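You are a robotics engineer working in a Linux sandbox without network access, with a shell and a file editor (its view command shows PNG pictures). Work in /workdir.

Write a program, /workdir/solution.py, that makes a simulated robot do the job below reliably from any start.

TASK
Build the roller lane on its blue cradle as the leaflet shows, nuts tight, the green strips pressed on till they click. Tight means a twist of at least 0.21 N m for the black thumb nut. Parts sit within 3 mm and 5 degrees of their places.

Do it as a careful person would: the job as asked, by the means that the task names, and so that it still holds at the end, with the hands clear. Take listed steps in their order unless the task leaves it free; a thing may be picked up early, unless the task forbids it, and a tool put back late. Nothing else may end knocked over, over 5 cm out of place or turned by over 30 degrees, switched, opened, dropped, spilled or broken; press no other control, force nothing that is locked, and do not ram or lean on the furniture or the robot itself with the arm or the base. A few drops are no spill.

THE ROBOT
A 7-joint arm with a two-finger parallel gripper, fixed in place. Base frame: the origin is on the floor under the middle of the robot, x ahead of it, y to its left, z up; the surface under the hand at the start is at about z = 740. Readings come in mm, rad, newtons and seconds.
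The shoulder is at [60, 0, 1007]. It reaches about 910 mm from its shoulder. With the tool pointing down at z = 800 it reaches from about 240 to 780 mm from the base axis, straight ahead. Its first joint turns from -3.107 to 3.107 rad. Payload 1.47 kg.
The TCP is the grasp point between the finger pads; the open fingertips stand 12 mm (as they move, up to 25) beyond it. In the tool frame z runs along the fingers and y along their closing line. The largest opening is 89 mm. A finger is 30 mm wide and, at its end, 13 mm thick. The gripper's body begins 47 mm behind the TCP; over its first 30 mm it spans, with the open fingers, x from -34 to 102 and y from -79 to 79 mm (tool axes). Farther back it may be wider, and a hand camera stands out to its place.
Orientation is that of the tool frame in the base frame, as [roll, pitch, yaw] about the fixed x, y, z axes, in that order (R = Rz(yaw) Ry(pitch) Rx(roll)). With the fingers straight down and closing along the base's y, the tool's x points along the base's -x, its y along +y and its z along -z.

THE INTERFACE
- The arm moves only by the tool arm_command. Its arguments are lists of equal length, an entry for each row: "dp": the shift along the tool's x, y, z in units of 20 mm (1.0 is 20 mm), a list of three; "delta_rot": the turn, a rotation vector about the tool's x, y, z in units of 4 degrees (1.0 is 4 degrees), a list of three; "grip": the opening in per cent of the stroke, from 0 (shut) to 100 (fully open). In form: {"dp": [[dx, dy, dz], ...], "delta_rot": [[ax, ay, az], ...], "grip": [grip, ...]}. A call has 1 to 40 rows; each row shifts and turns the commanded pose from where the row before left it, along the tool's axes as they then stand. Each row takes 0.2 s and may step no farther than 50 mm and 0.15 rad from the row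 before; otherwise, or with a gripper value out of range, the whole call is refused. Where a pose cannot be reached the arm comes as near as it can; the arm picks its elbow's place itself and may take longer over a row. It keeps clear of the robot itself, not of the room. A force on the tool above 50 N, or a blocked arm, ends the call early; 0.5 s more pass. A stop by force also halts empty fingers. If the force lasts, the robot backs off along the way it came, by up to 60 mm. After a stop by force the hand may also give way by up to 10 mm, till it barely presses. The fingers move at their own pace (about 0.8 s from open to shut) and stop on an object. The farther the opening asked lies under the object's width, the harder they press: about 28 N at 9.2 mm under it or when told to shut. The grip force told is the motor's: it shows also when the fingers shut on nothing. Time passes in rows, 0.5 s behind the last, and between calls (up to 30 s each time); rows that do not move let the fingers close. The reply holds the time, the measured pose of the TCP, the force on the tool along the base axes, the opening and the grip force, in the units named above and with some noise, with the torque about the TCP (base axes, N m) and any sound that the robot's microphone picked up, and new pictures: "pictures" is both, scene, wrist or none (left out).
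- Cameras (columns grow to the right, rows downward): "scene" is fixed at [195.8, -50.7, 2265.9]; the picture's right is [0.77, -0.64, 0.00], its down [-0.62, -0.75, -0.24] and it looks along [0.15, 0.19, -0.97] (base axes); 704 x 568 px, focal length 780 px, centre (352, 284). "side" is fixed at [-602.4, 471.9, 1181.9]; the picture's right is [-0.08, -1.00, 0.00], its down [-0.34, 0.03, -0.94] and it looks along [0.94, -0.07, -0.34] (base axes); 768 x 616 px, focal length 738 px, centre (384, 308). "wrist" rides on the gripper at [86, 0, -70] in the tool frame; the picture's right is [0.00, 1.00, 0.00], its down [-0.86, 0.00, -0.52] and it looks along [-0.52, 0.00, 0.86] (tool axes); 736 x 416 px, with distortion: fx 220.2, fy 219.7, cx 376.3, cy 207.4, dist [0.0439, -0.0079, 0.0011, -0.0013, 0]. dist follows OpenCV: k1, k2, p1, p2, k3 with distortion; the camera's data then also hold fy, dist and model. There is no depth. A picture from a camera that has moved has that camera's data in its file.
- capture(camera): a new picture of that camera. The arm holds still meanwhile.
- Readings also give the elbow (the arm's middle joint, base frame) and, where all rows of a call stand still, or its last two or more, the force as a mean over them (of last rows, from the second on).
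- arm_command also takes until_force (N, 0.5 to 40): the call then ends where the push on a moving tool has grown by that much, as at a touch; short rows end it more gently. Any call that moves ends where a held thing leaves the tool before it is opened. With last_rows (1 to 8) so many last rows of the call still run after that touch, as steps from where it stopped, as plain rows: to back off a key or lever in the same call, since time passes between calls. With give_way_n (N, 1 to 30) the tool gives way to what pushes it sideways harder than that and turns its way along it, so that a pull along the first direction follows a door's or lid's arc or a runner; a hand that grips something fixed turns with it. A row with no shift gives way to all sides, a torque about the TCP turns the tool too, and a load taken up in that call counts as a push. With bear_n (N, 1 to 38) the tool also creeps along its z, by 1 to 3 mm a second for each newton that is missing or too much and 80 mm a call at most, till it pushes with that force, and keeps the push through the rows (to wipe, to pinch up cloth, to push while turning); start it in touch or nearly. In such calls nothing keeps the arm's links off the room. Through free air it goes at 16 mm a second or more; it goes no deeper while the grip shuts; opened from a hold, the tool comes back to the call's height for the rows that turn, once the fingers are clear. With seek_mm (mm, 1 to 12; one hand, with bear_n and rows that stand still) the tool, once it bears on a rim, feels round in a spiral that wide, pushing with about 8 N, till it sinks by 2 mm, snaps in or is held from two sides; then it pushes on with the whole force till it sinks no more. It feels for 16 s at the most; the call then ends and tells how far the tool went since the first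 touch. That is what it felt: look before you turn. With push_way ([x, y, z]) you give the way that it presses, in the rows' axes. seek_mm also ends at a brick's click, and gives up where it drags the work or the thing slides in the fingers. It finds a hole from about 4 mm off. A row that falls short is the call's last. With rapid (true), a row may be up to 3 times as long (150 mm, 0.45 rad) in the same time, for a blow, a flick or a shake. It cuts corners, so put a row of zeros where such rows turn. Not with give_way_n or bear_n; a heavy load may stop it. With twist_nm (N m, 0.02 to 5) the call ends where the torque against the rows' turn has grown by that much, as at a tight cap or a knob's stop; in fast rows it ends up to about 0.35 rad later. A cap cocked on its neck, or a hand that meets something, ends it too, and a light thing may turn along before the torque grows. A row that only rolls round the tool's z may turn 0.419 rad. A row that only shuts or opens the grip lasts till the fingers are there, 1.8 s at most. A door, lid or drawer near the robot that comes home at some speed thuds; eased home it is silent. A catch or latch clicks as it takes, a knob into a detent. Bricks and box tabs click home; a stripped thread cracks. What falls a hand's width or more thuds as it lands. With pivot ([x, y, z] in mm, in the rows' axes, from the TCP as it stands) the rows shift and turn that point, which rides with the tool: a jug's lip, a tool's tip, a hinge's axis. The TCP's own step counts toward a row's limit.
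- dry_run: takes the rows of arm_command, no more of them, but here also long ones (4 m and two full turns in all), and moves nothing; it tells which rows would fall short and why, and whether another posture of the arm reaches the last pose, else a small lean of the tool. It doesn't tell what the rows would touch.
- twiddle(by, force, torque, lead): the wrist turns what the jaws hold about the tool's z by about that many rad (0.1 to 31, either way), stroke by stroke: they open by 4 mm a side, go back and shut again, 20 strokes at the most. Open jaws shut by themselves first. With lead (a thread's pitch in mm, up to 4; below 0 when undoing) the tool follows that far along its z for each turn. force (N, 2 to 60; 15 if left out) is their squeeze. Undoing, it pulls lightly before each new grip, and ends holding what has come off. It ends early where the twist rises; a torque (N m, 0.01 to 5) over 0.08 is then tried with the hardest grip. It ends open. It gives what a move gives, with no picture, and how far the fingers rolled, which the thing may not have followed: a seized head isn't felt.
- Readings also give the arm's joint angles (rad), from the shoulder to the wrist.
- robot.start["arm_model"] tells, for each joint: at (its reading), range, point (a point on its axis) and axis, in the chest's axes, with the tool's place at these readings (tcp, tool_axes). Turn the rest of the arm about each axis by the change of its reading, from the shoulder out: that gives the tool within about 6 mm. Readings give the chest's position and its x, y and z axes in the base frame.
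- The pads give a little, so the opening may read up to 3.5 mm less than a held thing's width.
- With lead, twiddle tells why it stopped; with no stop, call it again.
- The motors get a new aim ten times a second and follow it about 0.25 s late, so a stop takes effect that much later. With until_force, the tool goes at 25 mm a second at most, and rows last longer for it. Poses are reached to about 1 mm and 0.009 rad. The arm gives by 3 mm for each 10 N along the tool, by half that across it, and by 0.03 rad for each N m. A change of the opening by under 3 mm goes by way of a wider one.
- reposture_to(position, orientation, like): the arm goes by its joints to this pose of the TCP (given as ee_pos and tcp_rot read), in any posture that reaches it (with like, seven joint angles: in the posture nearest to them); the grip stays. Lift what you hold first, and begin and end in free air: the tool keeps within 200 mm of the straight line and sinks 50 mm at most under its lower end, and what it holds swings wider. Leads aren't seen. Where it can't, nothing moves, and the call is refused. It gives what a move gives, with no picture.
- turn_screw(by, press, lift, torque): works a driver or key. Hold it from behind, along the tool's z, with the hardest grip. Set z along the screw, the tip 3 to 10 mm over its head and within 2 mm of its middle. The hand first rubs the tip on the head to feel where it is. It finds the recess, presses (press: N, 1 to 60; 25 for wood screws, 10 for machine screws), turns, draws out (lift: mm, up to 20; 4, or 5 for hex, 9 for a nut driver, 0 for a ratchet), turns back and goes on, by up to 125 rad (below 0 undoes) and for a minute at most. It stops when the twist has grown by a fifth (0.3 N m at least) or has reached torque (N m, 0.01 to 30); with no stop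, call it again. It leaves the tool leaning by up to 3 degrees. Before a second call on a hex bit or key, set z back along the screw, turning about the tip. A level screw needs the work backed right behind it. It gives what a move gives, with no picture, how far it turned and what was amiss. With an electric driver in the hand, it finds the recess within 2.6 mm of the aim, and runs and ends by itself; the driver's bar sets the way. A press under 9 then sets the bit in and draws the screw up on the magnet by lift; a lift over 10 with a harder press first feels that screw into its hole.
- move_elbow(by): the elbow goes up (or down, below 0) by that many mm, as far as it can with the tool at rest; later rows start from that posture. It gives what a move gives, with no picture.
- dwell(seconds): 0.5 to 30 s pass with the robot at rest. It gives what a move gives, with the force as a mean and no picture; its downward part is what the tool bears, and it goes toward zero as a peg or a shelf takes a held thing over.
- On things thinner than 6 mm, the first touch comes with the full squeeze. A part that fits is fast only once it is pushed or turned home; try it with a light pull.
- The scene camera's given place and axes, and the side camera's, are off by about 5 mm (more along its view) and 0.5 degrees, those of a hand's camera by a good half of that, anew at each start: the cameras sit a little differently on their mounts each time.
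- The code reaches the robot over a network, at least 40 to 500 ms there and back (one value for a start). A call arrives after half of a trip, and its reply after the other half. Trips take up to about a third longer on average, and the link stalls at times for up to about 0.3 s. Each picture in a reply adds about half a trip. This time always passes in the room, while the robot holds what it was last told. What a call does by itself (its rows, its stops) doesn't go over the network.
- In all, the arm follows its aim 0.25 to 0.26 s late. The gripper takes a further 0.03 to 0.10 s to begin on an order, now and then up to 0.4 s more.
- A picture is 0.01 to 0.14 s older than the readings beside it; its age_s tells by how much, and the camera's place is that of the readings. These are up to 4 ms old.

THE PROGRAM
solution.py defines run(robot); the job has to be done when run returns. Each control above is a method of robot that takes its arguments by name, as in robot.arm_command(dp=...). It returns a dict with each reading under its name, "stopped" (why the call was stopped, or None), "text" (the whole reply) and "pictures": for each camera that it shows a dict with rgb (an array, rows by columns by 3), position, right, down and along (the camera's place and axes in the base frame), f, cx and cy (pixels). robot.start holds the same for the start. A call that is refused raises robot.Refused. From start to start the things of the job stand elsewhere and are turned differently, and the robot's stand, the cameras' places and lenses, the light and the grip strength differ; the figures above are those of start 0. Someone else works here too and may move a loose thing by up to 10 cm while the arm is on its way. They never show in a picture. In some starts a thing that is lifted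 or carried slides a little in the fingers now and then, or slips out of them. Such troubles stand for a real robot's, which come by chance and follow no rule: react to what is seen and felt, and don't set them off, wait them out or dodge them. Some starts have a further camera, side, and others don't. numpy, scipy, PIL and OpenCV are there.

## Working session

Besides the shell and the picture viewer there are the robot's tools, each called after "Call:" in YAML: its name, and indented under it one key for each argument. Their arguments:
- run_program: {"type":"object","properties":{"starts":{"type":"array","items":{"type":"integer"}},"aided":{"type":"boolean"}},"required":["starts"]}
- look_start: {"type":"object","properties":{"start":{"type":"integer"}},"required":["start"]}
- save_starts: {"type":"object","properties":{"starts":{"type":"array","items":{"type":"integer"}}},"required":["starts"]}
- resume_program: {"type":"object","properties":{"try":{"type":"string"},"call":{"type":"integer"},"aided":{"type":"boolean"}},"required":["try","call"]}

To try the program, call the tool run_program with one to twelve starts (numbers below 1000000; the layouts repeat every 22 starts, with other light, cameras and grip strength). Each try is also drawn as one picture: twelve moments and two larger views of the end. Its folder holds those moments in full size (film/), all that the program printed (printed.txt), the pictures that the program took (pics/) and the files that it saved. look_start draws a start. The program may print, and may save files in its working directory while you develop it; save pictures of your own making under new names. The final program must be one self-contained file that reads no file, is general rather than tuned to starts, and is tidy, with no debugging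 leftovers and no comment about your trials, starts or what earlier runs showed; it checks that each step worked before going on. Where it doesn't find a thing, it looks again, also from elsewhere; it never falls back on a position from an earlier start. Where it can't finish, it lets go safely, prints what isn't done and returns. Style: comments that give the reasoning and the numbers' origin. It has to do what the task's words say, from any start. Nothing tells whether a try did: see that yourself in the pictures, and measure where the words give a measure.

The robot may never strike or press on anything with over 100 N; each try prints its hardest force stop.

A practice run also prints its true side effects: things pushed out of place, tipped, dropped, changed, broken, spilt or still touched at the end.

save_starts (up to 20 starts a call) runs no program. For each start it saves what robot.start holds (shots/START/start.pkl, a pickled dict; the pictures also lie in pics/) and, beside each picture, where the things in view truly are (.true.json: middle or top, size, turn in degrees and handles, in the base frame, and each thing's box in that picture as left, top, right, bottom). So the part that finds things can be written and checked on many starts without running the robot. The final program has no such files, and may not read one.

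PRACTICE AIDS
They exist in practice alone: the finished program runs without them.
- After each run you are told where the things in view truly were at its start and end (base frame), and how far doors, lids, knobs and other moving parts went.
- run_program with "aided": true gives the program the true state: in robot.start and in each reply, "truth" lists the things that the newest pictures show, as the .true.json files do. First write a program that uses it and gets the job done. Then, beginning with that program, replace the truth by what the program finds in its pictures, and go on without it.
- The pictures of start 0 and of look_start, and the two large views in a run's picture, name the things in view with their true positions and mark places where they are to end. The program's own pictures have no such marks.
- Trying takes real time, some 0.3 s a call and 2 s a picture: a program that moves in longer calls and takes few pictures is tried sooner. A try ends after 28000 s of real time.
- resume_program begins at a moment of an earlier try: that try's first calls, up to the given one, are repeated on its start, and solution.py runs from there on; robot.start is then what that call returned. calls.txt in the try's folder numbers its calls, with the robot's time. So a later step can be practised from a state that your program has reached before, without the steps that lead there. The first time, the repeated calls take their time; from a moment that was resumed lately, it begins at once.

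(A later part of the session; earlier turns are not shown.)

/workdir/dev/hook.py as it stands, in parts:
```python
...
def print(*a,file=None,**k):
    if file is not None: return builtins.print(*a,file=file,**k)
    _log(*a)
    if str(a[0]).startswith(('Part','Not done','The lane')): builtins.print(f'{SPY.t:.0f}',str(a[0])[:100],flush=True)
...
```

```bash
cd /workdir; cat src/70_hand.py
```

```text
# ---------------------------------------------------------------- looking, carrying and gripping

FLATTEST = -np.cos(np.radians(59))                  # leaning more, the gripper's body would touch the bench
AWKWARD = 6.0                                       # a grasp that costs more only lays the part down in the open
RISKY = 16.0                                        # one that costs more than this may shoot it out of the pads


@dataclasses.dataclass
class Grasp:
    cost: float
    tool: np.ndarray           # where the hand shuts
    grip: np.ndarray           # the tool's pose in the part's frame once it has shut
    width: int                 # of the part between the pads
    opening: int
    goal: np.ndarray           # where the part is to go


class Worker:
    """The arm and the hand camera at the bench."""

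    def __init__(self, robot):
        self.robot, self.arm, self.bench, self.camera = robot, Arm(robot), Bench(), Camera()
        self.kin, self.cradle = self.arm.kin, None
        self.held, self.grip, self.width, self.origin = None, None, None, None
        self.doubted = np.eye(4)                       # where a part last seemed to have gone from under the hand

    # -- getting about

    def bodies(self):
        """The shapes that move with the tool, each with its pose in the tool frame."""
        return [(hand(round(self.arm.width)), np.eye(4))] + ([(self.held.kind.shape, inv(self.grip))] if self.held else [])

    def travel(self, goal):
        """Up, across and down, as low as passes everything: what slips from there does not fall far."""
        bench, start, bodies = self.bench, self.arm.aim, self.bodies()
        margin = 14 if self.held else 6                # a held part may have slid down or tipped

        def over(T, height):
            return lifted(T, max(0, BENCH + height - min(bottom(s, T @ D) for s, D in bodies)))

        # At 50 mm it passes over a nut that someone has moved, and at 80 mm over any part.
        for over_cradle, height in itertools.product((False, True), range(50, 320, 15)):
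            A, B = over(start, height), over(goal, height)
            # Over the cradle there is room to turn even a rail round.
            hub = [frame((*bench.site[:2, 3], T[2, 3]), T[:3, :3]) for T in (A, B)] if over_cradle else []
            stops = [A] + hub + [B]
            way = [T for P, Q in zip(stops, stops[1:]) for T in self.kin.between(P, Q, 15, 4, self.arm.roll)]
            if all(bench.room(s, T @ D, self.held, margin) >= margin for T in way[::-4] + way for s, D in bodies) \
                    and all(self.kin.solve(T) is not None for T in way[::-8]):
                for T in stops + [over(goal, min(height, 80))]:
                    if distance(T, self.arm.aim) > 0.2 or angle_between(T, self.arm.aim) > 0.1:
                        self.arm.move(T, 25 if self.held else 40)
                return self.arm.lower(self.arm.aim[2, 3] - goal[2, 3])
        raise Trouble("there is no clear way")

    def unwind(self):
        """The arm picks its elbow's place itself, and near the robot may wind its first, third and fifth joints
        up against each other.  Beyond a quarter turn it does not come back, and loses reach."""
        if max(np.abs(self.arm.reply["joint angles"])[[2, 4]]) > 1.3 and self.cradle:
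            high = self.cradle.middle + 280 * UP       # the tool strays while the posture changes
            self.travel(hand_down(high, self.toward_robot(high)))
            self.arm.repose()

    def capture(self):
        picture = self.robot.capture(camera="wrist")["pictures"]["wrist"]
        return View(picture, self.camera, (hand(round(self.arm.width)), self.arm.pose))

    def look(self, point, facing, away, side=0.0, leans=(0, 15, 30, 40, -15, -30), high=12):
        """A view, as a list, of the point from `away` mm; empty if the arm gets to no such place.

        The fingers fill the picture's lower part, so the point is put `high` degrees over its middle."""
        self.unwind()
        eye = apply(spin(1, high - CAMERA_SLANT), (0, side, -away))
        for lean in leans:
            T = hand_down(point, facing, lean) @ frame(eye - CAMERA_AT)
            # A wrist that is nearly straight may flip over.
            if self.kin.reaches(T, bend=0.15) and self.bench.room(hand(round(self.arm.width)), T, most=20) >= 20:
                with contextlib.suppress(Trouble):
                    self.travel(T)
                    return [self.capture()]
        return []

    def toward_robot(self, point):
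        return self.kin.bearing(point) + 180

    def look_about(self, point, away):
        """Views of the point from three places in a triangle, so that any edge is seen from two sides."""
        facing = self.toward_robot(point)
        for away in (away, away + 50):
            views = self.look(point, facing, away, leans=(36, 28, 20), high=24) or self.look(point, facing, away, leans=(-22,))
            views += self.look(point, facing, away, -0.35 * away) + self.look(point, facing, away, 0.35 * away)
            if len(views) > 1:
                return views
        raise Trouble("the camera does not get there")

    def look_closely(self, thing, away=175):
        return self.look_about(thing.middle, away + 0.3 * thing.kind.shape.radius)

    # -- finding things

    def spot_cradle(self, views, near):
        """The cradle's pose if the views show it within 300 mm of that frame, else None."""
        for _, T in Plan(views, near, (-300, 300), (-300, 300)).candidates(CRADLE, np.eye(4), 10, 360, 1):
            T = fit(CRADLE, T, views, LEVEL)
            if match(CRADLE, T, views)[0] > 0.5:
                return T
        return None

    def find_cradle(self):
        """Seeks the cradle in the start's pictures, else from a ring of places, and takes a look at it."""
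        start, kin = self.robot.start, self.kin
        views = [View(picture, Camera(), (hand(round(start["width"])), pose_of(start)) if name == "wrist" else None)
                 for name, picture in start["pictures"].items()]
        # Nothing is known yet of what stands on the bench; the leaflet, 264 mm high, is the tallest thing.
        self.arm.move(lifted(self.arm.aim, max(1, BENCH + 310 - self.arm.aim[2, 3])))
        self.arm.jaws(0)
        self.bench.site = shift(*self.arm.aim[:2, 3], BENCH)
        for bearing in (None, 0, 45, -45, 90):
            if bearing is not None:
                point = apply(shift(*kin.shoulder[:2], BENCH) @ spin(2, bearing), (450, 0, 0))
                views = self.look(point, bearing + 180, 380, leans=(15, 30))
            plan = Plan(views, shift(*kin.shoulder[:2], BENCH), (-400, 800), (-800, 800), 5.0)
            for _, guess in plan.candidates(CRADLE, np.eye(4), 10, 360, 1) if views else ():
                above = self.look(guess[:3, 3], self.toward_robot(guess[:3, 3]), 380, leans=(15, 30, 0))
                T = self.spot_cradle(above, guess) if above else None
                if T is not None:
                    return T
        raise Trouble("the cradle was not found")

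    def track_cradle(self, views):
        """The cradle stands loose: it creeps as parts go on, and someone may move it.  What is on it goes along."""
        bench, cradle = self.bench, self.cradle
        T, agreement = bench.follow(cradle, views, 4)
        if agreement < 0.4:
            views = self.look_about(cradle.middle, 290)
            T, agreement = bench.follow(cradle, views, 10)
            T = T if agreement >= 0.4 else self.spot_cradle(views, cradle.pose)
        if T is None:
            raise Trouble("the cradle was not found")
        motion = T @ inv(cradle.pose)
        for thing in bench.things:
            if thing.fitted:
                thing.pose = motion @ thing.pose

    def overview(self):
        """Views of the whole bench from high up, which keeps the hand over the leaflet."""
        views = []
        for x, y in ((-380, 0), (-380, 210), (0, 190), (380, 210), (380, 0), (0, 0)):
            point = apply(self.bench.site, (x, y, 0))
            for nearer in (0, 80, 160):
                aim = point + nearer * unit((self.kin.shoulder - point) * (1, 1, 0))
                view = self.look(aim, self.toward_robot(aim), 375, leans=(18, 30, 0))
                views += view
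                if view:
                    break
        return views

    def survey(self):
        """Finds the cradle, sets the hand camera right by it, and finds all the other things."""
        bench, cradle = self.bench, self.find_cradle()
        bench.site = cradle if apply(inv(cradle), self.kin.shoulder)[1] < 0 else cradle @ spin(2, 180)
        self.arm.repose()
        views = self.overview()
        # Seen from all round, an error of the camera's mount shows apart from the cradle's own place.
        point = apply(cradle, (20, 0, 16))
        for turn, lean in ((-125, 0), (-65, 25), (0, -10), (65, 25), (125, 0)):
            views += self.look(point, self.toward_robot(point) + turn, 215, leans=(lean, 10))
        cradle = fit(CRADLE, fit(CRADLE, cradle, views, LEVEL), views, LEVEL, reach=5, calibrate=True)
        if min(match(CRADLE, cradle, [view])[0] for view in views[-5:]) < 0.5:
            self.camera.mount = np.zeros(6)
            raise Trouble("the cradle did not stay in its place")
        self.cradle = Thing(CRADLES, cradle, fitted=True)
        bench.things.append(self.cradle)
        bench.discover(bench.plan_of(views))
        bench.chart(views)
        # The hand could run into a thing that it does not know of.
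        if any(map(bench.missing, SOUGHT)):
            self.search()

    def search(self, near=None):
        """Looks for what is missing: about the place where it was last known, then all over the bench."""
        bench = self.bench
        self.arm.jaws(0)
        for point in ([] if near is None else [near]) + [None]:
            views = self.overview() if point is None else self.look_about(np.r_[point[:2], BENCH], 270)
            bench.recheck(views, point)
            plan = bench.plan_of(views, point)
            bench.discover(plan, [LEAFLETS, TRAYS])
            # It may lie among other things, or in an odd pose, so a part is believed only from close by.
            for kind in bench.lacking():
                for _, guess in bench.guesses(kind, plan, anywhere=True)[:2 if point is not None else 4]:
                    with contextlib.suppress(Trouble):
                        if bench.missing(kind):
                            close = self.look_closely(guess)
                            bench.discover(bench.plan_of(close, guess.middle, 60 + kind.shape.radius), [kind], True)
            if not bench.lacking():
                return

    def lose(self, thing, why):
        """Forgets where a thing was and seeks it; the step then starts afresh."""
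        self.bench.things.remove(thing)
        self.search(thing.middle)
        raise Trouble(f"the {thing.kind.name} {why}")

    # -- picking up

    def plan(self, thing, goals, worst=np.inf):
        """The best grasp with which the thing can be taken from where it lies to one of the goals, or None."""
        kind, bench, kin = thing.kind, self.bench, self.kin
        near = [(shape, inv(T)) for shape, T in bench.shapes(thing) if gap(shape, T, kind.shape, thing.pose, 45) < 45]
        lies = bench.room(kind.shape, lifted(thing.pose, 2), thing, 0)

        def room(opening, T):
            return min(bench.room(hand(opening), lifted(T, dz), thing) for dz in (0, 12, 30))

        @functools.lru_cache(maxsize=None)
        def goal_for(i):
            _, grip, width = kind.grips[i]
            # The goals come best first, but one that spares the last joint a quarter turn moves up by 20.
            for k in sorted(range(len(goals)), key=lambda k: k + 10 * (abs(kin.roll(goals[k] @ grip)) // 45)):
                T = goals[k] @ grip
                need = 0.5 if T[2, 2] < FLATTEST else 5.5          # a hand that is nearly level comes down on its side
                if T[2, 2] < -0.1 and kin.reaches(T) and room(min(width + 6, STROKE), T) > need:
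                    return goals[k]
            return None

        best = None
        for cost, i, twist, opening in kind.options:
            if cost >= worst:
                break
            _, grip, width = kind.grips[i]
            tool = thing.pose @ twist @ grip
            cost += abs(kin.roll(tool)) / 100 + 3 * sum(distance(tool, T) < 8 for T in thing.tried)
            # The quick tests come first.
            if cost >= worst or tool[2, 2] > FLATTEST or bottom(hand(opening), tool) < BENCH + 0.5 \
                    or any(shape.gap(apply(D @ tool, fingers(opening)), 1) < 0.5 for shape, D in near) \
                    or goal_for(i) is None or not kin.reaches(tool) or not kin.reaches(lifted(tool, 60)):
                continue
            spare = min(room(opening, tool), *(bench.room(s, tool, thing) for s in (hand(width), jaw_space(opening))))
            # A part that the pads turn must have room for that.
            cost += 2 * max(3.5 - spare, 0) + max(lies - bench.room(kind.shape, lifted(thing.pose @ twist, 2), thing, 0), 0)
            if spare > 0.5 and cost < worst and gap(hand(opening), tool, kind.shape, thing.pose) > 0.5:
                best, worst = Grasp(cost, tool, grip, width, opening, goal_for(i)), cost
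        return best

    def hover(self, thing, grasp):
        """How far over the grasp the open fingers are clear of the thing's top."""
        return apply(thing.pose, thing.kind.shape.hull)[:, 2].max() + 10 - bottom(hand(grasp.opening), grasp.tool)

    def approach(self, thing, goals, worst):
        """Measures the thing anew and brings the open hand over it.  Tells the grasp, if there is one."""
        arm, bench, kind = self.arm, self.bench, thing.kind
        arm.jaws(kind.grips[0][2] + 12)
        views = self.look_closely(thing)
        self.unwind()
        arm.repose()
        pose, agreement = bench.measure(thing, views)
        if agreement < 0.35:
            self.lose(thing, "was not where it had been")
        thing.pose = pose
        if bench.recheck(views, thing.middle):
            self.search(thing.middle)
        grasp = self.plan(thing, goals, worst)
        if grasp is None:
            return None
        arm.jaws(grasp.opening)
        self.travel(lifted(grasp.tool, self.hover(thing, grasp)))
        # Someone may have moved it while the hand was on its way.  If it was then found at the same
        # place again, the hand's shade had only made it seem so.
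        views.append(self.capture())
        seen, agreement = bench.follow(thing, views[-1:], 15)
        if (agreement < 0.4 or distance(seen, pose) > 5 or angle_between(seen, pose) > 5) \
                and distance(pose, self.doubted) > 5:
            self.doubted = pose
            self.lose(thing, "was not under the hand")
        thing.pose = bench.measure(thing, views, 4)[0]
        grasp.tool = thing.pose @ inv(pose) @ grasp.tool
        return grasp

    def pick(self, thing, goals, worst=np.inf):
        """Takes the thing up so that it can go to one of the goals, and tells which; None if no grasp allows that."""
        arm, kind, grasp = self.arm, thing.kind, self.approach(thing, goals, worst)
        if grasp is None:
            return None
        rise = self.hover(thing, grasp)
        arm.settle(lifted(grasp.tool, rise - 6))
        thing.tried.append(grasp.tool)
        arm.lower(rise - 6)
        arm.jaws(0)
        # The pads centre the part and square it to them; along them it stays as it lay.
        slack = (inv(grasp.tool) @ arm.pose)[:3, 3]
        self.held, self.width, self.origin = thing, grasp.width, thing.pose
        self.grip = grasp.grip @ shift(slack[0], 0, slack[2])
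        self.check_hold()
        # Straight out of its holder or notch.  No part weighs over 3 N, so one that pulls back is fast.
        if arm.feel(45 if kind is STOPS else 20, 9, 5) and self.holds():
            thing.fast = True
            self.let_go()
            raise Trouble(f"the {kind.name} is held fast")
        self.check_hold()
        thing.tried.clear()
        return grasp.goal

    def holds(self):
        # The pads give, so the opening reads up to 3.5 mm less than the part's width.
        return max(self.width - 4, 1.5) < self.arm.width < self.width + 2.5

    def check_hold(self):
        self.held.pose = self.arm.pose @ inv(self.grip)
        if not self.holds():
            raise Trouble(f"the {self.held.kind.name} is not in the fingers")

    def carry(self, goal, height):
        """Brings the held part over its goal, and sees there how it sits in the fingers by now."""
        self.travel(lifted(goal, height) @ self.grip)
        self.check_hold()
        view, shape = self.capture(), self.held.kind.shape
        # The camera looks along a rail or strip, which hides a slide.  The seat levels those by touch.
        if shape.radius < 100:
            slide = slide_in_fingers(shape, self.held.pose, self.arm.pose @ shift(z=17), view)
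            if np.linalg.norm(slide[:3, 3]) > 1.6 or angle_between(slide, np.eye(4)) > 2.5:    # less is noise
                self.grip = self.grip @ shift(z=17) @ inv(slide) @ shift(z=-17)
        return view

    def let_go(self):
        """Opens just enough to free the part, and draws the fingers back."""
        thing, self.held = self.held, None
        thing.pose = self.arm.pose @ inv(self.grip)
        self.arm.jaws(min(self.width + 6, STROKE))
        self.arm.move(self.arm.aim @ shift(z=-30), 8)

    def put_down(self, goal):
        """Sets the held part down by feel."""
        height = 35 if self.held.kind is STOPS else 20                     # clear of its holder or of a notch
        self.carry(goal, height)
        self.arm.settle(lifted(goal, height - 4) @ self.grip)
        self.arm.feel(-height - 2, 4, 2)
        self.check_hold()
        self.let_go()

    def drag(self, thing):
        """Draws a part that the fingers cannot get round into the open, with the shut fingertips on its top."""
        arm, bench, body = self.arm, self.bench, apply(thing.pose, thing.kind.shape.corners[0])
        top = np.r_[body[:, :2].mean(0), body[:, 2].max() + tip_depth(0)]
        for way, (x, y), turn in itertools.product(bench.ways_out(thing), itertools.product((0, 9, -9), repeat=2),
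                                                   (0, 90, 180, 270)):
            T = hand_down(top, heading(way) + turn) @ shift(x, y)
            path = [T] + self.kin.between(T, frame(way) @ T, 10)
            if all(bench.room(hand(0), P, thing) > 2 for P in path) and all(map(self.kin.reaches, (T, path[-1]))):
                arm.jaws(0)
                self.travel(lifted(T, 12))
                arm.feel(-25, 3)
                arm.wipe(way, 5)
                arm.move(lifted(arm.aim, 30), 8)
                thing.pose = frame(way) @ thing.pose
                return
        raise Trouble(f"there is no way to get at the {thing.kind.name}")

    def put_by(self, thing):
        """Moves a thing to a free spot near the robot; one that has fallen over, upright if that can be done."""
        kind, shoulder = thing.kind, self.kin.shoulder
        rests = {NUTS: [np.eye(4), LYING_NUT], STRIPS: [np.eye(4), LYING_STRIP], STOPS: [LYING_STOP]}
        for rest in rests.get(kind, [kind.rests[0][0]]):
            # Lying with its top toward the robot, it can be set upright next.
            spots = [T for T in self.bench.free_spots(thing, rest, self.cradle.pose, shoulder)
                     if rest[2, 2] > 0.9 or T[:2, 2] @ unit(shoulder[:2] - T[:2, 3]) > 0.3]
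            goal = self.pick(thing, spots, RISKY)
            if goal is not None:
                thing.put_by = True
                return self.put_down(goal)
        self.drag(thing)
        raise Trouble(f"the {kind.name} had to be drawn into the open")

    def empty_hand(self):
        """After a mishap: puts a part back where it was taken from, or seeks the one that was lost."""
        thing = self.held
        if thing is not None and self.holds():
            self.put_down(self.origin)
        elif thing is not None:
            self.let_go()
            self.bench.things.remove(thing)
            self.search(thing.middle)
```

```bash
cd /workdir; cat src/80_build.py; cat dev/hook.py dev/scen.py dev/lib.py dev/n23.py
```

```text
# ---------------------------------------------------------------- building the lane

THREAD_PITCH = 1.25            # M8; a nut sinks by this much in a turn
TIGHT = (0.31, 0.31, 0.27)     # N m: the 0.21 asked and room for the reading's noise; less if the pads slip first
TRIES = 12                     # for each part


def sits(thing, seat, slack=0.0):
    """Whether the thing is in its seat, or at most `slack` over it.

    Studs, slots and the pocket leave a part 1 mm of play, and one that has missed them lies at least
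    5 mm off.  The limits lie between the two, as pictures tell a place to about 1.5 mm."""
    off = inv(seat) @ thing.pose
    axis = 2 if thing.kind is NUTS else 0              # a nut or a roller may stand at any turn about its own axis
    aligned = off[axis, axis] if len(thing.kind.turns) == 1 else abs(off[axis, axis])
    return np.linalg.norm(off[:2, 3]) < 4 and -4 < off[2, 3] < slack + 3 and aligned > np.cos(np.radians(4)) \
        and (off[2, 2] > 0.99 or thing.kind in (WHITES, REDS))


class Builder(Worker):
    """The leaflet's steps, each checked before the next."""

    def __init__(self, robot):
        super().__init__(robot)
        self.parts = [None] * len(STEPS)               # the thing that each step has built in
        self.amiss = False                             # the last try failed, so the cradle is measured anew

    def seat(self, step):
        return self.cradle.pose @ STEPS[step][1]

    def clear_lane(self):
        """Puts by whatever would be in the way of the lane, or could hardly be got at beside it."""
        bench = self.bench
        for thing in bench.loose():
            if thing.kind is RAILS or thing not in bench.things \
                    or gap(thing.kind.shape, thing.pose, LANE, self.cradle.pose, 45) >= 45:
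                continue
            turn = max(step for step, (kind, _) in enumerate(STEPS) if kind is thing.kind)
            ghosts = [Thing(STEPS[step][0], self.seat(step)) for step in range(turn)]
            in_the_way = any(gap(thing.kind.shape, thing.pose, t.kind.shape, t.pose) < 5 for t in ghosts)
            bench.things += ghosts
            grasp = None if in_the_way else self.plan(thing, [thing.pose], 2 * AWKWARD)
            del bench.things[-len(ghosts):]
            if grasp is None or grasp.cost > AWKWARD and self.plan(thing, [thing.pose], grasp.cost - 2):
                self.put_by(thing)

    def insert(self, seat):
        """Lowers the held part into its seat by feel; where it is caught, tries a little to the side."""
        arm, thing, kind = self.arm, self.held, self.held.kind
        agreement, share = self.bench.match(self.cradle, [self.carry(seat, kind.entry + 14)])
        if share > 0.12 and agreement < 0.15 and not self.amiss:
            raise Trouble("the cradle is not where it was")
        clear = kind.entry + 9                         # allows for a slide in the fingers that was not seen

        def height():
            self.check_hold()
            return thing.pose[2, 3] - seat[2, 3]

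        for x, y in kind.probes:
            arm.settle(lifted(seat @ shift(x, y), clear) @ self.grip, 6)
            arm.feel(-clear - 11, 10 if kind is STRIPS else 5)
            if kind.seek and kind.home < height() < clear:
                arm.seek(kind.seek)
                arm.feel(-max(height(), 0) - 4, 7)
            if kind is STRIPS:
                # One that has clicked also holds against a light pull; one that has not comes up with it.
                thing.fast = height() < kind.home and ("snap" in str(arm.reply.get("heard")) or arm.feel(6, 5))
                if thing.fast:
                    return
            elif height() < kind.home:
                return
            arm.move(lifted(arm.aim, clear - height()), 6)
        raise Trouble(f"the {kind.name} does not go into its seat")

    def roll(self, degrees, sink=0.0, **how):
        """Turns the tool about its own axis, in rows just under the 0.419 rad that are allowed."""
        n = int(abs(degrees) / 23) + 1
        return self.arm.rows([self.arm.aim @ shift(z=sink * k / n) @ spin(2, degrees * k / n)
                              for k in range(1, n + 1)], **how)

    def tighten(self, nut):
        """Runs the nut down in long strokes with a light grip, then twists it tight."""
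        arm = self.arm
        # The pads then cover 8 mm of the head, and stay over the rail's teeth till the nut is down.
        top = nut.pose[:3, 3] + 61 * UP
        T = hand_down(top, self.toward_robot(top))
        arm.jaws(39)
        self.travel(lifted(T, 25))
        arm.settle(lifted(T, 15))
        arm.lower(15)
        for _ in range(9):                             # 7.4 mm of thread are 7.4 strokes of 290 degrees
            self.roll(-145 - arm.roll)
            # Asked 3.5 mm under the head's width, the pads slip on it before the thread can come to harm.
            arm.jaws(26.5)
            seated = self.roll(290, THREAD_PITCH * 290 / 360, twist_nm=0.1)
            arm.jaws(39)
            if seated:
                break
        self.roll(-60 - arm.roll)
        for torque in TIGHT:
            arm.note(self.robot.twiddle(by=20, force=15, torque=torque, lead=THREAD_PITCH))
            arm.aim, arm.opening = arm.pose, arm.width
            nut.fast = "torque asked" in str(arm.reply["stopped"])
            if nut.fast:
                break
        arm.move(lifted(arm.aim, 30), 8)

    def inspect(self, thing, step):
        """Looks how the thing sits at its seat."""
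        bench, kind = self.bench, thing.kind
        # It is sought first in the seat itself, turned the way it went in.
        turn = min(kind.turns, key=lambda turn: angle_between(self.seat(step) @ spin(2, turn), thing.pose))
        thing.pose = self.seat(step) @ spin(2, turn)
        for away in (170, 220):
            views = self.look_closely(thing, away)
            if kind in (RAILS, NUTS):
                self.track_cradle(views)
            thing.pose, agreement = bench.measure(thing, views)
            if agreement > 0.3 and sits(thing, self.seat(step)):
                return
        if agreement < 0.4:
            self.lose(thing, "is not in its seat")
        raise Trouble(f"the {kind.name} does not sit right")

    def check_rollers(self):
        """The strips will lock the rollers in, so first all must still be in their slots."""
        views = [view for x in (-80, 80) for view in self.look_about(apply(self.cradle.pose, (x, 0, 37)), 190)]
        self.track_cradle(views)
        for step, thing in enumerate(self.parts):
            if STEPS[step][0] in (WHITES, REDS):
                thing.pose, agreement = self.bench.measure(thing, views, 4)
                if agreement < 0.3 or not sits(thing, self.seat(step)):
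                    thing.fitted, self.parts[step] = False, None
                    self.inspect(thing, step)
                    thing.fitted, self.parts[step] = True, thing

    def stand_up(self, strip):
        """Stands a strip that has fallen over across the lane, on two nuts.

        That takes a quarter turn about its length and leaves the hand level, for which there is room
        only so high over the bench.  Let go 10 degrees short of upright, it settles by itself."""
        views = self.look_closely(strip)
        T = self.bench.measure(strip, views)[0]
        T = T if T[2, 1] > 0 else T @ spin(2, 180)
        # A seam runs along its flank 6 mm from the groove's side, which has to end up below.
        strip.pose = T @ (inv(LYING_STRIP) @ spin(2, 180) @ LYING_STRIP if np.argmax(seam_depths(T, views)) else np.eye(4))
        goal = self.pick(strip, [self.cradle.pose @ shift(x, y, 64) @ spin(2, yaw) @ spin(0, 10)
                                 for x in (-100, 100) for y in (-30, 30) for yaw in (90, 270)], RISKY)
        if goal is None:
            self.put_by(strip)
            raise Trouble("the strip had to be laid down and taken anew")
        self.put_down(goal)
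        strip.pose = goal @ spin(0, -10)

    def bring(self, step):
        """Fetches a part for the step, and leaves it in its seat."""
        kind, seat = STEPS[step][0], self.seat(step)
        parts = sorted(self.bench.loose(kind), key=lambda t: np.linalg.norm(t.middle - seat[:3, 3]))
        if not parts:
            raise Trouble(f"no {kind.name} was found")
        seats = [seat @ spin(2, turn) for turn in kind.turns]
        # A part that lies on the lane must go first.  Else one with a plain grasp does, which frees the others.
        if gap(kind.shape, parts[0].pose, LANE, self.cradle.pose) > 0:
            grasps = [self.plan(t, seats, AWKWARD) for t in parts]
            parts = [parts[np.argmin([max(g.cost, 2) if g else np.inf for g in grasps])]]
        thing = parts[0]
        if kind is STRIPS and thing.pose[2, 2] < 0.7:
            self.stand_up(thing)
        goal = self.pick(thing, seats, np.inf if thing.put_by or kind is STOPS else AWKWARD)
        if goal is None:
            self.put_by(thing)
            raise Trouble(f"the {kind.name} had to be laid down and taken anew")
        self.insert(goal)
        self.let_go()
        # The seat has centred it, but only the touch has told its height.
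        thing.pose = lifted(goal, max(thing.pose[2, 3] - goal[2, 3], 7 if kind is NUTS else 0))
        return thing

    def install(self, step):
        """One try at a step."""
        bench, kind = self.bench, STEPS[step][0]
        if bench.missing(kind):
            self.search()
        if kind is RAILS:
            self.clear_lane()
        for other in bench.loose():
            if other.kind is not kind and gap(other.kind.shape, other.pose, kind.shape, self.seat(step)) < 5:
                self.put_by(other)
        if kind is STRIPS and STEPS[step - 1][0] is not STRIPS:
            self.check_rollers()
        # After a mishap the part may be in place already, or the nut on its thread.
        there = [t for t in bench.loose(kind)
                 if sits(t, self.seat(step), 8 if kind is NUTS else 0) and (t.fast or kind is not STRIPS)]
        thing = there[0] if there else self.bring(step)
        if kind is NUTS:
            self.tighten(thing)
        self.inspect(thing, step)
        if kind is NUTS and not thing.fast:
            raise Trouble("the nut does not get tight")
        thing.fitted, self.parts[step] = True, thing

    def build(self):
        """Goes on with the first step that is not done, and sets things right after each try that fails."""
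        failures = collections.Counter()
        while None in self.parts and max(failures.values(), default=0) < TRIES:
            step = self.parts.index(None)
            try:
                self.empty_hand()
                if not self.cradle:
                    self.survey()
                elif self.amiss:
                    self.track_cradle(self.look_about(self.cradle.middle, 230))
                    if failures[step] in (3, 5):       # something may lie in the way that is thought to be elsewhere
                        self.search()
                self.install(step)
                self.amiss = False
            except (Trouble, self.robot.Refused) as trouble:
                print(f"Part {step + 1} ({STEPS[step][0].name}): {trouble}.")
                failures[step] += 1
                self.amiss = True

    def withdraw(self):
        """Leaves the hand empty and well over the bench."""
        with contextlib.suppress(Trouble, self.robot.Refused):
            if self.held and self.holds():
                self.put_down(self.origin)
        with contextlib.suppress(Trouble, self.robot.Refused):
            if self.held:
                self.arm.feel(BENCH - self.held.pose[2, 3], 4, 4)
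                self.let_go()
            self.arm.move(lifted(self.arm.aim, max(1, BENCH + 200 - self.arm.aim[2, 3])))


def run(robot):
    builder = Builder(robot)
    builder.build()
    builder.withdraw()
    undone = [f"{step + 1} ({kind.name})" for step, (kind, _) in enumerate(STEPS) if not builder.parts[step]]
    print("Not done: parts " + ", ".join(undone) + "." if undone else "The lane is built.")


# ======== development hook (not part of the final program)
import pickle, sys, time, traceback
np.set_printoptions(suppress=True, precision=1, linewidth=200)
import builtins
LOG=[]
def _log(*a,**k):
    if not LOG: LOG.append(open('log.txt','w'))
    builtins.print(*a,file=LOG[0],flush=True)
def print(*a,file=None,**k):
    if file is not None: return builtins.print(*a,file=file,**k)
    _log(*a)
    if str(a[0]).startswith(('Part','Not done','The lane')): builtins.print(f'{SPY.t:.0f}',str(a[0])[:100],flush=True)
SKIP=('t','ee_pos','tcp_rot','contact_force','torque','width','gripper_force','joint angles','elbow','chest position','chest axes',"joints allow a turn about the tool's z of",'mean force','truth')
class Spy:
    def __init__(s,robot): s.r=robot; s.start=robot.start; s.Refused=robot.Refused; s.log=open('moves.txt','w'); s.n=0; s.t=0; s.truth=[]; s.pics=0; s.last=robot.start; s.meta=[]
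    def __getattr__(s,name):
        f=getattr(s.r,name)
        def call(**kw):
            s.n+=1
            try: r=f(**kw)
            except s.Refused as e:
                print(f'{s.t:.0f} #{s.n} REFUSED {name} {e}'); raise
            s.t=r.get('t',s.t)
            if name=='capture':
                s.pics+=1; s.truth=r.get('truth',[])
                s.meta.append(dict(n=s.n,p=s.last['ee_pos'],R=pose_of(s.last)[:3,:3],w=s.last['width'],pic={k:v for k,v in r['pictures']['wrist'].items() if k!='rgb'},truth=s.truth))
                pickle.dump(s.meta,open('meta.pkl','wb'))
                print(f'{s.t:.1f} #{s.n} capture {s.pics}',file=s.log,flush=True); return r
            s.last=r
            extra=[l[:110] for l in r['text'].split('\n') if l.split(':')[0] not in SKIP]
            o={k:v for k,v in kw.items() if k not in('dp','delta_rot','grip','position','orientation','like')}
            line=f"{s.t:.1f} #{s.n} {name[:4]} n={len(kw.get('dp',[]))} {o or ''} p={r['ee_pos']} F={r['contact_force']} M={r['torque']} w={r['width']} q3={r['joint angles'][2]:.2f} q7={r['joint angles'][6]:.2f} {extra or ''}"
            print(line,file=s.log,flush=True)
            if (r['stopped'] and not o) or 'heard' in r or name=='twiddle': print('     ',line)
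            return r
        return call
OFF={'cradle':shift(x=37,z=17.5),'rail':shift(y=-8,z=17),'guide strip':shift(z=11),'end stop':spin(2,90)@shift(z=33),'thumb nut':shift(z=22)}
def vs_truth(kind,T):
    X=T@OFF.get(kind.name,np.eye(4)); c=[t for t in SPY.truth if kind.name.split()[-1] in t['name']]
    if not c: return ''
    t=min(c,key=lambda t:np.linalg.norm(t['centre']-X[:3,3])); e=X[:3,:3].T@(X[:3,3]-t['centre'])
    return f" err{e} yaw {(heading(X[:3,0])-t['yaw']+90)%180-90:.1f} tilt {t['tilt']} " if np.linalg.norm(e)<40 else ' no truth'
def rel(T):
    D=inv(B.bench.site)@T; return f"{D[:3,3]} y{heading(D[:3,0]):.1f} p{np.degrees(np.arcsin(np.clip(D[2,0],-1,1))):.1f} r{np.degrees(np.arcsin(np.clip(D[2,1],-1,1))):.1f}"
def say(*a): _log(f'{SPY.t:.0f} #{SPY.n} p{SPY.pics}',*a)
def after(cls,name,f):
    old=getattr(cls,name)
    def new(self,*a,**k):
        t=time.process_time(); r=old(self,*a,**k); f(self,r,time.process_time()-t,*a,**k); return r
    setattr(cls,name,new)
def before(cls,name,f):
    old=getattr(cls,name)
    def new(self,*a,**k): f(self,*a,**k); return old(self,*a,**k)
    setattr(cls,name,new)
def _m(tag):
    def f(self,r,dt,thing,views,*a,**k):
        if thing in self.things: say('  '+tag,len(views),thing.kind.name,rel(r[0]),f'm{r[1]:.2f} moved {distance(thing.pose,r[0]):.1f}',vs_truth(thing.kind,r[0]))
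    return f
after(Bench,'measure',_m('measure')); after(Bench,'follow',_m('follow'))
after(Bench,'match',lambda s,r,dt,t,v: t.kind is CRADLES and say(f'  cradle match {r[0]:.2f} share {r[1]:.2f}'))
after(Arm,'seek',lambda s,r,dt,*a: say('  seek',rel(s.pose@inv(B.grip)),s.reply['stopped'][:50] if s.reply['stopped'] else None))
KINDS={k.name:k for k in SOUGHT+[CRADLES,HOLDERS]}
def dump(s,step):
    say(f'==== STEP {step+1}',STEPS[step][0].name)
    b=s.bench; pickle.dump(dict(things=[(t.kind.name,t.pose,t.fitted,t.put_by,t.fast) for t in b.things],parts=[b.things.index(t) if t else None for t in s.parts],site=b.site,inland=b.inland,mount=s.camera.mount,votes=s.camera.votes,level=s.camera.level,model=SPY.start['arm_model'],step=step,aim=s.arm.aim),open(f'state_{SPY.n+N0}.pkl','wb'))
def restore(s,f):
    d=pickle.load(open(f,'rb')); b=s.bench; b.things=[Thing(KINDS[n],*r) for n,*r in d['things']]; s.parts=[None if i is None else b.things[i] for i in d['parts']]
    b.site,b.inland,s.camera.mount,s.camera.votes,s.camera.level=[d[k] for k in('site','inland','mount','votes','level')]; b.plan=Plan([],b.site,*SITE,cell=5.0); s.cradle=b.things[0]; return d
N0=0
before(Builder,'install',dump)
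after(Bench,'guesses',lambda s,r,dt,k,plan,anywhere: anywhere and say('  guesses',k.name,[(round(q,2),rel(t.pose)) for q,t in r[:3]]))
before(Worker,'unwind',lambda s: max(np.abs(s.arm.reply['joint angles'])[[2,4]])>1.3 and say('UNWIND',s.arm.reply['joint angles']))
def _d(self,r,dt,plan,kinds=None,anywhere=False):
    say('discover',len(plan.views),anywhere,f'{dt:.0f}s missing',{k.name:self.missing(k) for k in SOUGHT if self.missing(k)})
    for t in self.things:
        if not hasattr(t,'told'): t.told=1; print('      ',t.kind.name,rel(t.pose))
after(Bench,'discover',_d)
after(Bench,'recheck',lambda s,r,dt,*a: r and say('GONE',[(t.kind.name,rel(t.pose)) for t in r]))
after(Worker,'survey',lambda s,r,dt: (say('mount',s.camera.mount[:3],np.degrees(s.camera.mount[3:]).round(2).tolist(),s.camera.tint.round(2).tolist()),pickle.dump(dict(mount=s.camera.mount,votes=s.camera.votes,cradle=s.cradle.pose),open('cal.pkl','wb'))))
def _p(s,r,dt,thing,goals,*a):
    if r is None: (dt>2 or sys._getframe(2).f_code.co_name=='approach') and say('  plan',thing.kind.name,'None',f'{dt:.1f}s')
    else:
        D=inv(thing.pose)@r.tool
        if (dt>2 or r.cost>2) and sys._getframe(2).f_code.co_name=='approach': say('  plan',thing.kind.name,D[:3,3],'dir',D[:3,2].round(2).tolist(),r.opening,f'cost {r.cost:.1f}',f'roll {s.kin.roll(r.tool):.0f} {dt:.1f}s')
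after(Worker,'plan',_p)
before(Worker,'pick',lambda s,t,g,*a: say('PICK',t.kind.name,rel(t.pose)))
before(Worker,'drag',lambda s,t: say('DRAG',t.kind.name,rel(t.pose)))
after(Arm,'wipe',lambda s,r,dt,way,f: say('  wipe',way@B.bench.site[:3,:3],rel(s.pose),s.reply['contact_force'],s.reply['stopped']))
before(Worker,'put_down',lambda s,g: say('PUT DOWN',rel(g)))
before(Worker,'search',lambda s,near=None: say('SEARCH',near))
_sl=slide_in_fingers
def slide_in_fingers(shape,T,pads,view):
    r=_sl(shape,T,pads,view); say('  slide',r[:3,3],f'{np.degrees(np.arcsin(r[0,2])):.0f} deg','planned',vs_truth(B.held.kind,T)); return r
def _f(s,r,dt,dz,force,step=1):
    if B.held is not None: say('  feel',r,rel(s.pose@inv(B.grip)),'F',s.reply['contact_force'],'M',s.reply['torque'])
    elif r: say('  feel empty stopped',rel(s.pose))
after(Arm,'feel',_f)
after(Builder,'roll',lambda s,r,dt,*a,**k: r and say('  roll stopped',rel(s.arm.pose),s.arm.reply['torque']))
_init=Builder.__init__
def _i(self,robot):
    global B; B=self; _init(self,robot)
Builder.__init__=_i
_run=run
def run(robot):
    global SPY; SPY=Spy(robot); t=time.time()
    try: _run(SPY)
    except Exception: traceback.print_exc(file=sys.stdout)
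    say('END cpu',round(time.process_time()),'real',round(time.time()-t))
import sys


def stage(b,thing,goals,tag):
    """puts the thing into an awkward place, forgets it, and lets the program recover it"""
    bench=b.bench; kind=thing.kind; say('######## STAGE',tag)
    try:
        goal=b.pick(thing,goals)
        if goal is None: return builtins.print(tag,'cannot stage')
        b.carry(goal,20); b.arm.move(goal@b.grip); b.let_go()
    except Trouble as e:
        b.empty_hand(); return builtins.print(tag,'staging failed',str(e)[:50])
    known=list(bench.things); t0=SPY.t; notes=[]
    bench.things.remove(thing); b.search(thing.middle)
    for n in range(6):
        try:
            b.empty_hand()
            if bench.missing(kind): b.search()
            c=[t for t in bench.loose(kind) if t not in known]
            if not c: raise Trouble('not found')
            t=c[0]; notes.append(rel(t.pose))
            dump(b,0)
            b.put_by(t)
            V=b.look_closely(t); t.pose,a=bench.measure(t,V)
            if a<0.35: b.lose(t,'is not where it was put')
            if kind is NUTS and t.pose[2,2]<0.9: raise Trouble('still lying')
            return builtins.print(tag,'OK',f'{SPY.t-t0:.0f}s',notes)
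        except (Trouble,SPY.Refused) as e:
            say('TROUBLE',e); notes.append(str(e)[:40])
    builtins.print(tag,'FAILED',notes)
def run(robot):
    global SPY,B
    SPY=Spy(robot); b=B=Builder(SPY); bench=b.bench
    try:
        b.survey(); rng=np.random.default_rng(int(abs(b.cradle.pose[:2,3].sum())*100))
        for sc in SCEN: sc(b,bench,rng)
    except Exception: traceback.print_exc(file=sys.stdout)
def near(b,kind): return min((t for t in b.bench.loose(kind) if kind is not WHITES or t.middle[2]<753),key=lambda t:abs(np.linalg.norm(t.middle[:2])-500))
def wall(b,bench,rng):
    tray=[t for t in bench.things if t.kind is TRAYS][0]
    G=[tray.pose@shift(x,s*y,40)@spin(2,a) for y in (106,38) for s in (1,-1) for x in (0,30,-30) for a in (0,180)]
    th=near(b,WHITES); G=[g for g in G if bench.room(WHITE_ROLLER,lifted(g,-19),th)>0.5]
    stage(b,th,G,'wall')
def topple(kind,rest,h,where=None):
    def f(b,bench,rng):
        th=near(b,kind)
        S=[shift(z=h)@T@spin(2,a)@rest for T in ([b.cradle.pose@shift(*where)] if where else bench.free_spots(th,np.eye(4),b.cradle.pose,b.kin.shoulder)[:6]) for a in rng.permutation(12)*30]
        stage(b,th,S,f'{kind.name} {where}')
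    return f
import pickle,glob,sys,time
sys.path.insert(0,'/workdir')
for f in ['dev/hdr.py']+sorted(glob.glob('src/*.py')): exec(compile(open(f).read(),f,'exec'))
from tools_m import montage
cv2.setNumThreads(1)
np.set_printoptions(suppress=True,precision=2,linewidth=200)
def mkviews(V,cam):
    return [View(v['pic'],cam,(hand(round(v['w'])),frame(v['p'],v['R']))) for v in V]
COL=dict(wood=(30,60,110),tan=(90,170,220),brass=(0,140,255),pale=(255,255,255),dark=(200,0,200),blue=(255,80,0),green=(0,255,0),red=(0,0,255),yellow=(0,255,255))
def classes(m):
    im=np.zeros(m['wood'].shape+(3,))
    for k,c in COL.items():
        a=(m[k]/(255 if m[k].dtype==np.uint8 else 1))[...,None]*(0.5 if k=='dark' else 1); im=im*(1-a)+a*np.array(c)
    return im.astype(np.uint8)
def draw(v,things,s=1,im=None):
    if im is None: im=cv2.resize((255*(v.rgb[...,::-1]/255)**0.75).astype(np.uint8),None,fx=s,fy=s,interpolation=cv2.INTER_CUBIC)
    for sh,T in things:
        o=Outline(v,sh,T)
        for (x,y),r in zip((o.uv+0.5)*s-0.5,o.rim): cv2.circle(im,(int(x*16),int(y*16)),12,(0,255,255) if r else (255,0,255),-1,cv2.LINE_AA,4)
    return im
OFFS={'cradle':shift(x=37,z=17.5),'rail':shift(y=-8,z=17),'guide strip':shift(z=11),'end stop':spin(2,90)@shift(z=33),'thumb nut':shift(z=22)}
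KINDS={k.name:k for k in SOUGHT+[CRADLES,HOLDERS]}
class Run:
    """a finished try: views by capture number (1-based), states by call"""
    def __init__(s,name):
        s.d='runs/'+name; s.meta=pickle.load(open(s.d+'/meta.pkl','rb')); s.cam=Camera()
        s.files=sorted(glob.glob(s.d+'/pics/*_wrist.png'),key=lambda f:int(f.split('/')[-1].split('_')[0]))[-len(s.meta):]
        try: c=pickle.load(open(s.d+'/cal.pkl','rb')); s.cam.mount,s.cam.votes=c['mount'],c['votes']
        except Exception: pass
    def view(s,k):
        m=s.meta[k-1]; v=View(dict(m['pic'],rgb=cv2.imread(s.files[k-1])[...,::-1].copy()),s.cam,(hand(round(m['w'])),frame(m['p'],m['R']))); v.truth=m['truth']; v.tool=frame(m['p'],m['R']); return v
    def builder(s,call):
        d=pickle.load(open(f'{s.d}/state_{call}.pkl','rb'))
        class R: pass
        r=R(); r.start=pickle.load(open('shots/0/start.pkl','rb')); r.start['arm_model']=d['model']; w=Builder(r); b=w.bench
        b.things=[Thing(KINDS[n],*q) for n,*q in d['things']]; w.parts=[None if i is None else b.things[i] for i in d['parts']]
        b.site,b.inland=d['site'],d['inland']; b.plan=Plan([],b.site,*SITE,cell=5.0); w.cradle=b.things[0]; w.camera=s.cam; return w
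def true_pose(v,kind,near):
    c=[t for t in v.truth if kind.name.split()[-1] in t['name']]
    if not c: return None
    t=min(c,key=lambda t:np.linalg.norm(t['centre']-near[:3,3])); off=OFFS.get(kind.name,np.eye(4))
    return min((frame(t['centre'])@spin(2,t['yaw']+a)@inv(off) for a in (0,180)),key=lambda T:angle_between(T,near))
def crop(v,things,p,s=4,half=70):
    im=draw(v,things,s); u=v.project(np.array([p]))[0]*s; im=cv2.copyMakeBorder(im,*[half*s]*4,cv2.BORDER_CONSTANT); x,y=int(np.clip(u[0],0,736*s)),int(np.clip(u[1],0,416*s))
    return im[y:y+2*half*s,x:x+2*half*s]
exec(open('dev/lib.py').read())
def rel(b,T):
    D=inv(b.site)@T; return f"{D[:3,3].round(0)} x{D[:3,0].round(2)} z{D[:3,2].round(2)}"
R=Run('020_start2'); w=R.builder(972); b=w.bench; s=b.loose(STRIPS)[0]; print(rel(b,s.pose))
V=[R.view(k) for k in (188,189,190)]; s.pose=at_rest(s.pose if s.pose[2,1]>0 else s.pose@spin(2,180),LYING_STRIP); T=b.measure(s,V)[0]; print(rel(b,T),seam_depths(T,V))
for T in (T,T@inv(LYING_STRIP)@spin(2,180)@LYING_STRIP):
    s.pose=T; print(seam_depths(T,V))
    P=[w.cradle.pose @ shift(x, y, 67) @ spin(2, yaw) @ spin(0, 10) for x in (-100, 100) for y in (-30, 30) for yaw in (90, 270)]
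    t=time.time(); g=w.plan(s,P,RISKY); print(time.time()-t, g and (g.cost,rel(b,g.tool),rel(b,g.goal),rel(b,g.goal@g.grip),w.kin.solve(g.goal@g.grip)))
R=Run('020_start17'); w=R.builder(321); b=w.bench; nut=[t for t in b.loose(NUTS) if t.pose[2,2]<0.5][0]
sp=b.free_spots(nut,LYING_NUT,w.cradle.pose,w.kin.shoulder); g=w.plan(nut,sp,RISKY); print(g and (g.cost,g.width,rel(b,g.tool),rel(b,g.goal)))
t=time.time(); print([(x@b.site[:3,:3]).round() for x in b.ways_out(nut)[:3]],time.time()-t)
for call in (606,648):
    R=Run('020_start18'); w=R.builder(call); b=w.bench; r=b.loose(WHITES)[0]
    t=time.time(); print([(x@b.site[:3,:3]).round() for x in b.ways_out(r)[:3]],time.time()-t,[rel(b,t.pose) for t in b.things if t.kind is TRAYS])
```

```bash
cd /workdir; ls runs | tail -20; grep -n "UNWIND\|TROUBLE\|STAGE\|PUT DOWN\|PICK\|REFUSED\|plan " runs/025_start1/log.txt | cut -c1-200 | head -50
```

```text
020_start19
020_start2
020_start20
020_start21
021_start2
022_start17
023_start220
023_start221
023_start222
023_start223
023_start224
023_start225
023_start226
023_start227
023_start228
023_start229
024_start221
025_start1
025_start4
025_start9
24:58 #27 p12 ######## STAGE wall
25:58 #27 p12 PICK white roller [-156.9    9.3   10.9] y71.1 p-0.0 r-0.1
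42:140 #66 p23 PICK white roller [-292.7   98.2   19.2] y0.5 p0.2 r0.0
45:151 #74 p26   plan white roller None 50.0s
49:195 #80 p26 TROUBLE the white roller had to be drawn into the open
51:195 #80 p26 PICK white roller [-322.6   97.7   18.3] y0.7 p0.3 r-0.0
55:206 #88 p29   plan white roller None 44.1s
59:249 #94 p29 TROUBLE the white roller had to be drawn into the open
61:249 #94 p29 PICK white roller [-351.8   99.8   18.6] y0.5 p0.7 r-0.0
64:260 #102 p32   plan white roller None 50.4s
68:304 #108 p32 TROUBLE the white roller had to be drawn into the open
70:304 #108 p32 PICK white roller [-381.3   98.6   18.6] y0.5 p1.0 r-0.0
73:316 #116 p35   plan white roller [-38.    0.   17.5] dir [0.0, -0.0, -1.0] 34 cost 2.8 roll -47 0.1s
77:327 #124 p36 PUT DOWN [200. 165.  11.] y-90.0 p0.0 r0.0
82:354 #142 p40 ######## STAGE thumb nut None
83:354 #142 p40 PICK thumb nut [268.  -57.5   0.6] y0.0 p0.1 r-0.1
92:387 #168 p45 UNWIND [-2.794, -0.66, 2.093, 2.941, -0.075, -0.929, 0.75]
```

```bash
cd /workdir; sed -n 82,130p runs/025_start1/log.txt | cut -c1-220; grep -n "#1[5-7][0-9] " runs/025_start1/moves.txt | cut -c1-260; python3 -c "
import pickle
s=pickle.load(open('shots/0/start.pkl','rb')); print(s['arm_model'])"
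```

```text
354 #142 p40 ######## STAGE thumb nut None
354 #142 p40 PICK thumb nut [268.  -57.5   0.6] y0.0 p0.1 r-0.1
365 #150 p43   measure 3 thumb nut [268.  -57.8   0.5] y0.0 p0.1 r-0.0 m0.91 moved 0.4  err[-0.4  0.1 -0.1] yaw 31.7 tilt 0 
365 #150 p43   follow 3 tray [-295.1   57.9   -1.2] y-1.1 p0.1 r0.3 m0.63 moved 2.0 
368 #153 p44   follow 1 thumb nut [268.9 -57.    0.5] y0.0 p0.1 r-0.0 m1.00 moved 1.2  err[ 0.5  0.9 -0.2] yaw 31.7 tilt 0 
368 #153 p44   measure 4 thumb nut [268.1 -57.7   0.5] y0.0 p0.1 r-0.0 m0.94 moved 0.1  err[-0.3  0.2 -0.2] yaw 31.7 tilt 0 
376 #160 p44   feel False [267.8 -58.8  19.5] y-120.2 p0.2 r0.1 F [0.5, -0.7, -0.2] M [0.01, 0.01, 0.02]
383 #163 p44   feel False [399.1 -74.6  34.5] y-149.9 p-50.0 r-0.0 F [0.2, -0.3, -1.1] M [0.0, 0.01, -0.01]
383 #164 p45   slide [ 0.   0.  -0.5] 0 deg planned  err[ 0.1 -0.1 -0.3] yaw -89.3 tilt 50 
386 #167 p45 SEARCH [ 358.4 -352.8  767.4]
387 #168 p45 UNWIND [-2.794, -0.66, 2.093, 2.941, -0.075, -0.929, 0.75]
150:364.9 #150 repo n=0  p=[327.1, -273.0, 865.8] F=[0.3, -0.2, -0.1] M=[-0.04, 0.0, 0.03] w=41.8 q3=-0.03 q7=-0.16 
151:366.6 #151 arm_ n=1  p=[326.7, -274.1, 865.7] F=[-0.3, -1.0, 0.6] M=[0.03, 0.03, 0.03] w=45.6 q3=-0.03 q7=-0.17 
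152:367.9 #152 arm_ n=3  p=[385.8, -237.5, 817.3] F=[0.0, 0.1, 0.6] M=[0.0, -0.03, -0.02] w=45.6 q3=0.05 q7=-0.10 
153:367.9 #153 capture 44
154:369.1 #154 arm_ n=1  p=[385.2, -237.3, 812.2] F=[-0.1, 0.2, 0.7] M=[-0.01, 0.0, 0.0] w=45.6 q3=0.04 q7=-0.10 
155:369.8 #155 arm_ n=1  p=[385.3, -237.4, 812.5] F=[-0.6, 0.4, 0.3] M=[0.0, -0.02, 0.0] w=45.6 q3=0.04 q7=-0.10 
156:370.6 #156 arm_ n=1  p=[385.9, -236.3, 812.4] F=[0.2, -0.7, 0.4] M=[0.03, 0.02, -0.03] w=45.6 q3=0.05 q7=-0.09 
157:371.4 #157 arm_ n=1  p=[384.8, -236.3, 811.6] F=[0.1, -0.1, -0.7] M=[-0.03, 0.02, 0.03] w=45.6 q3=0.05 q7=-0.09 
158:373.1 #158 arm_ n=6 {'until_force': 6} p=[385.3, -236.8, 797.8] F=[-0.6, 0.3, 0.3] M=[0.0, -0.01, -0.01] w=45.6 q3=0.04 q7=-0.09 
159:374.3 #159 arm_ n=1  p=[385.2, -236.7, 797.9] F=[-0.3, -1.7, 0.2] M=[-0.03, 0.02, -0.04] w=30.1 q3=0.04 q7=-0.09 
160:375.9 #160 arm_ n=5 {'until_force': 9} p=[384.3, -236.5, 816.9] F=[0.5, -0.7, -0.2] M=[0.01, 0.01, 0.02] w=30.1 q3=0.04 q7=-0.10 
161:376.9 #161 arm_ n=2  p=[383.7, -234.6, 849.1] F=[0.0, -0.1, -0.2] M=[0.0, 0.01, -0.01] w=30.1 q3=0.04 q7=-0.10 
162:380.1 #162 arm_ n=12  p=[344.4, -330.0, 834.3] F=[0.3, 1.3, -0.3] M=[0.0, 0.0, -0.01] w=30.1 q3=2.05 q7=0.56 
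163:382.7 #163 arm_ n=10 {'until_force': 6} p=[345.4, -329.2, 811.0] F=[0.2, -0.3, -1.1] M=[0.0, 0.01, -0.01] w=30.1 q3=2.13 q7=0.70 
164:382.7 #164 capture 45
165:383.8 #165 arm_ n=1  p=[344.7, -328.9, 790.7] F=[0.1, -0.3, -0.8] M=[-0.01, 0.02, 0.04] w=30.1 q3=2.18 q7=0.80 
166:384.8 #166 arm_ n=1  p=[344.9, -328.8, 790.8] F=[-0.7, 0.3, -0.4] M=[0.03, 0.01, 0.0] w=36.0 q3=2.18 q7=0.80 
167:386.2 #167 arm_ n=4  p=[331.8, -308.5, 809.0] F=[-0.2, 1.3, -0.2] M=[-0.04, -0.04, -0.03] w=36.0 q3=2.09 q7=0.75 
168:387.3 #168 arm_ n=1  p=[331.8, -308.5, 809.0] F=[-0.1, 0.0, 0.7] M=[-0.02, -0.02, 0.0] w=0.1 q3=2.09 q7=0.75 
169:388.4 #169 arm_ n=1  p=[332.1, -310.4, 817.1] F=[0.0, -0.1, 0.2] M=[0.01, 0.0, -0.01] w=0.1 q3=2.15 q7=0.61 
170:389.2 #170 arm_ n=16  p=[332.2, -310.3, 817.0] F=[0.2, 0.0, 1.0] M=[-0.02, -0.01, -0.01] w=0.1 q3=2.15 q7=0.61 ["out of reach, approached as far as the arm can: row 1 (row 1: the arm would meet the robot's body; short by 25"]
171:389.9 #171 arm_ n=5  p=[332.2, -310.3, 817.0] F=[-0.4, -0.6, -0.5] M=[0.01, 0.01, 0.0] w=0.1 q3=2.15 q7=0.61 ["out of reach, approached as far as the arm can: row 1 (row 1: the arm would meet the robot's body; short by 8."]
{'at': [1.2877, -0.56426, -0.67963, 2.17206, -0.3461, 1.43518, -2.40419], 'range': [[-3.05433, 3.05433], [-2.02458, 2.05949], [-3.05433, 3.05433], [-0.05236, 3.15905], [-3.05433, 3.05433], [-1.65806, 3.10669], [-3.05433, 3.05433]], 'point': [[60.0, 0.0, 0.0], [60.0, 0.0, 0.0], [16.2, -150.4, 247.6], [57.5, -126.5, 269.4], [333.8, 88.8, 295.4], [333.8, 88.8, 295.4], [390.0, 139.8, 198.4]], 'axis': [[0.0, 0.0, 1.0], [-0.9602, 0.2794, 0.0], [-0.1494, -0.5134, 0.845], [-0.5984, 0.7273, 0.3361], [0.7336, 0.6661, -0.1351], [-0.6722, 0.7403, -0.0001], [0.0001, 0.0, -1.0]], 'slides': [False, False, False, False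, False, False, False], 'tcp': [390.1, 139.8, 48.6], 'tool_axes': [[-1.0, 0.0002, -0.0001], [0.0002, 1.0, 0.0], [0.0001, 0.0, -1.0]]}
```

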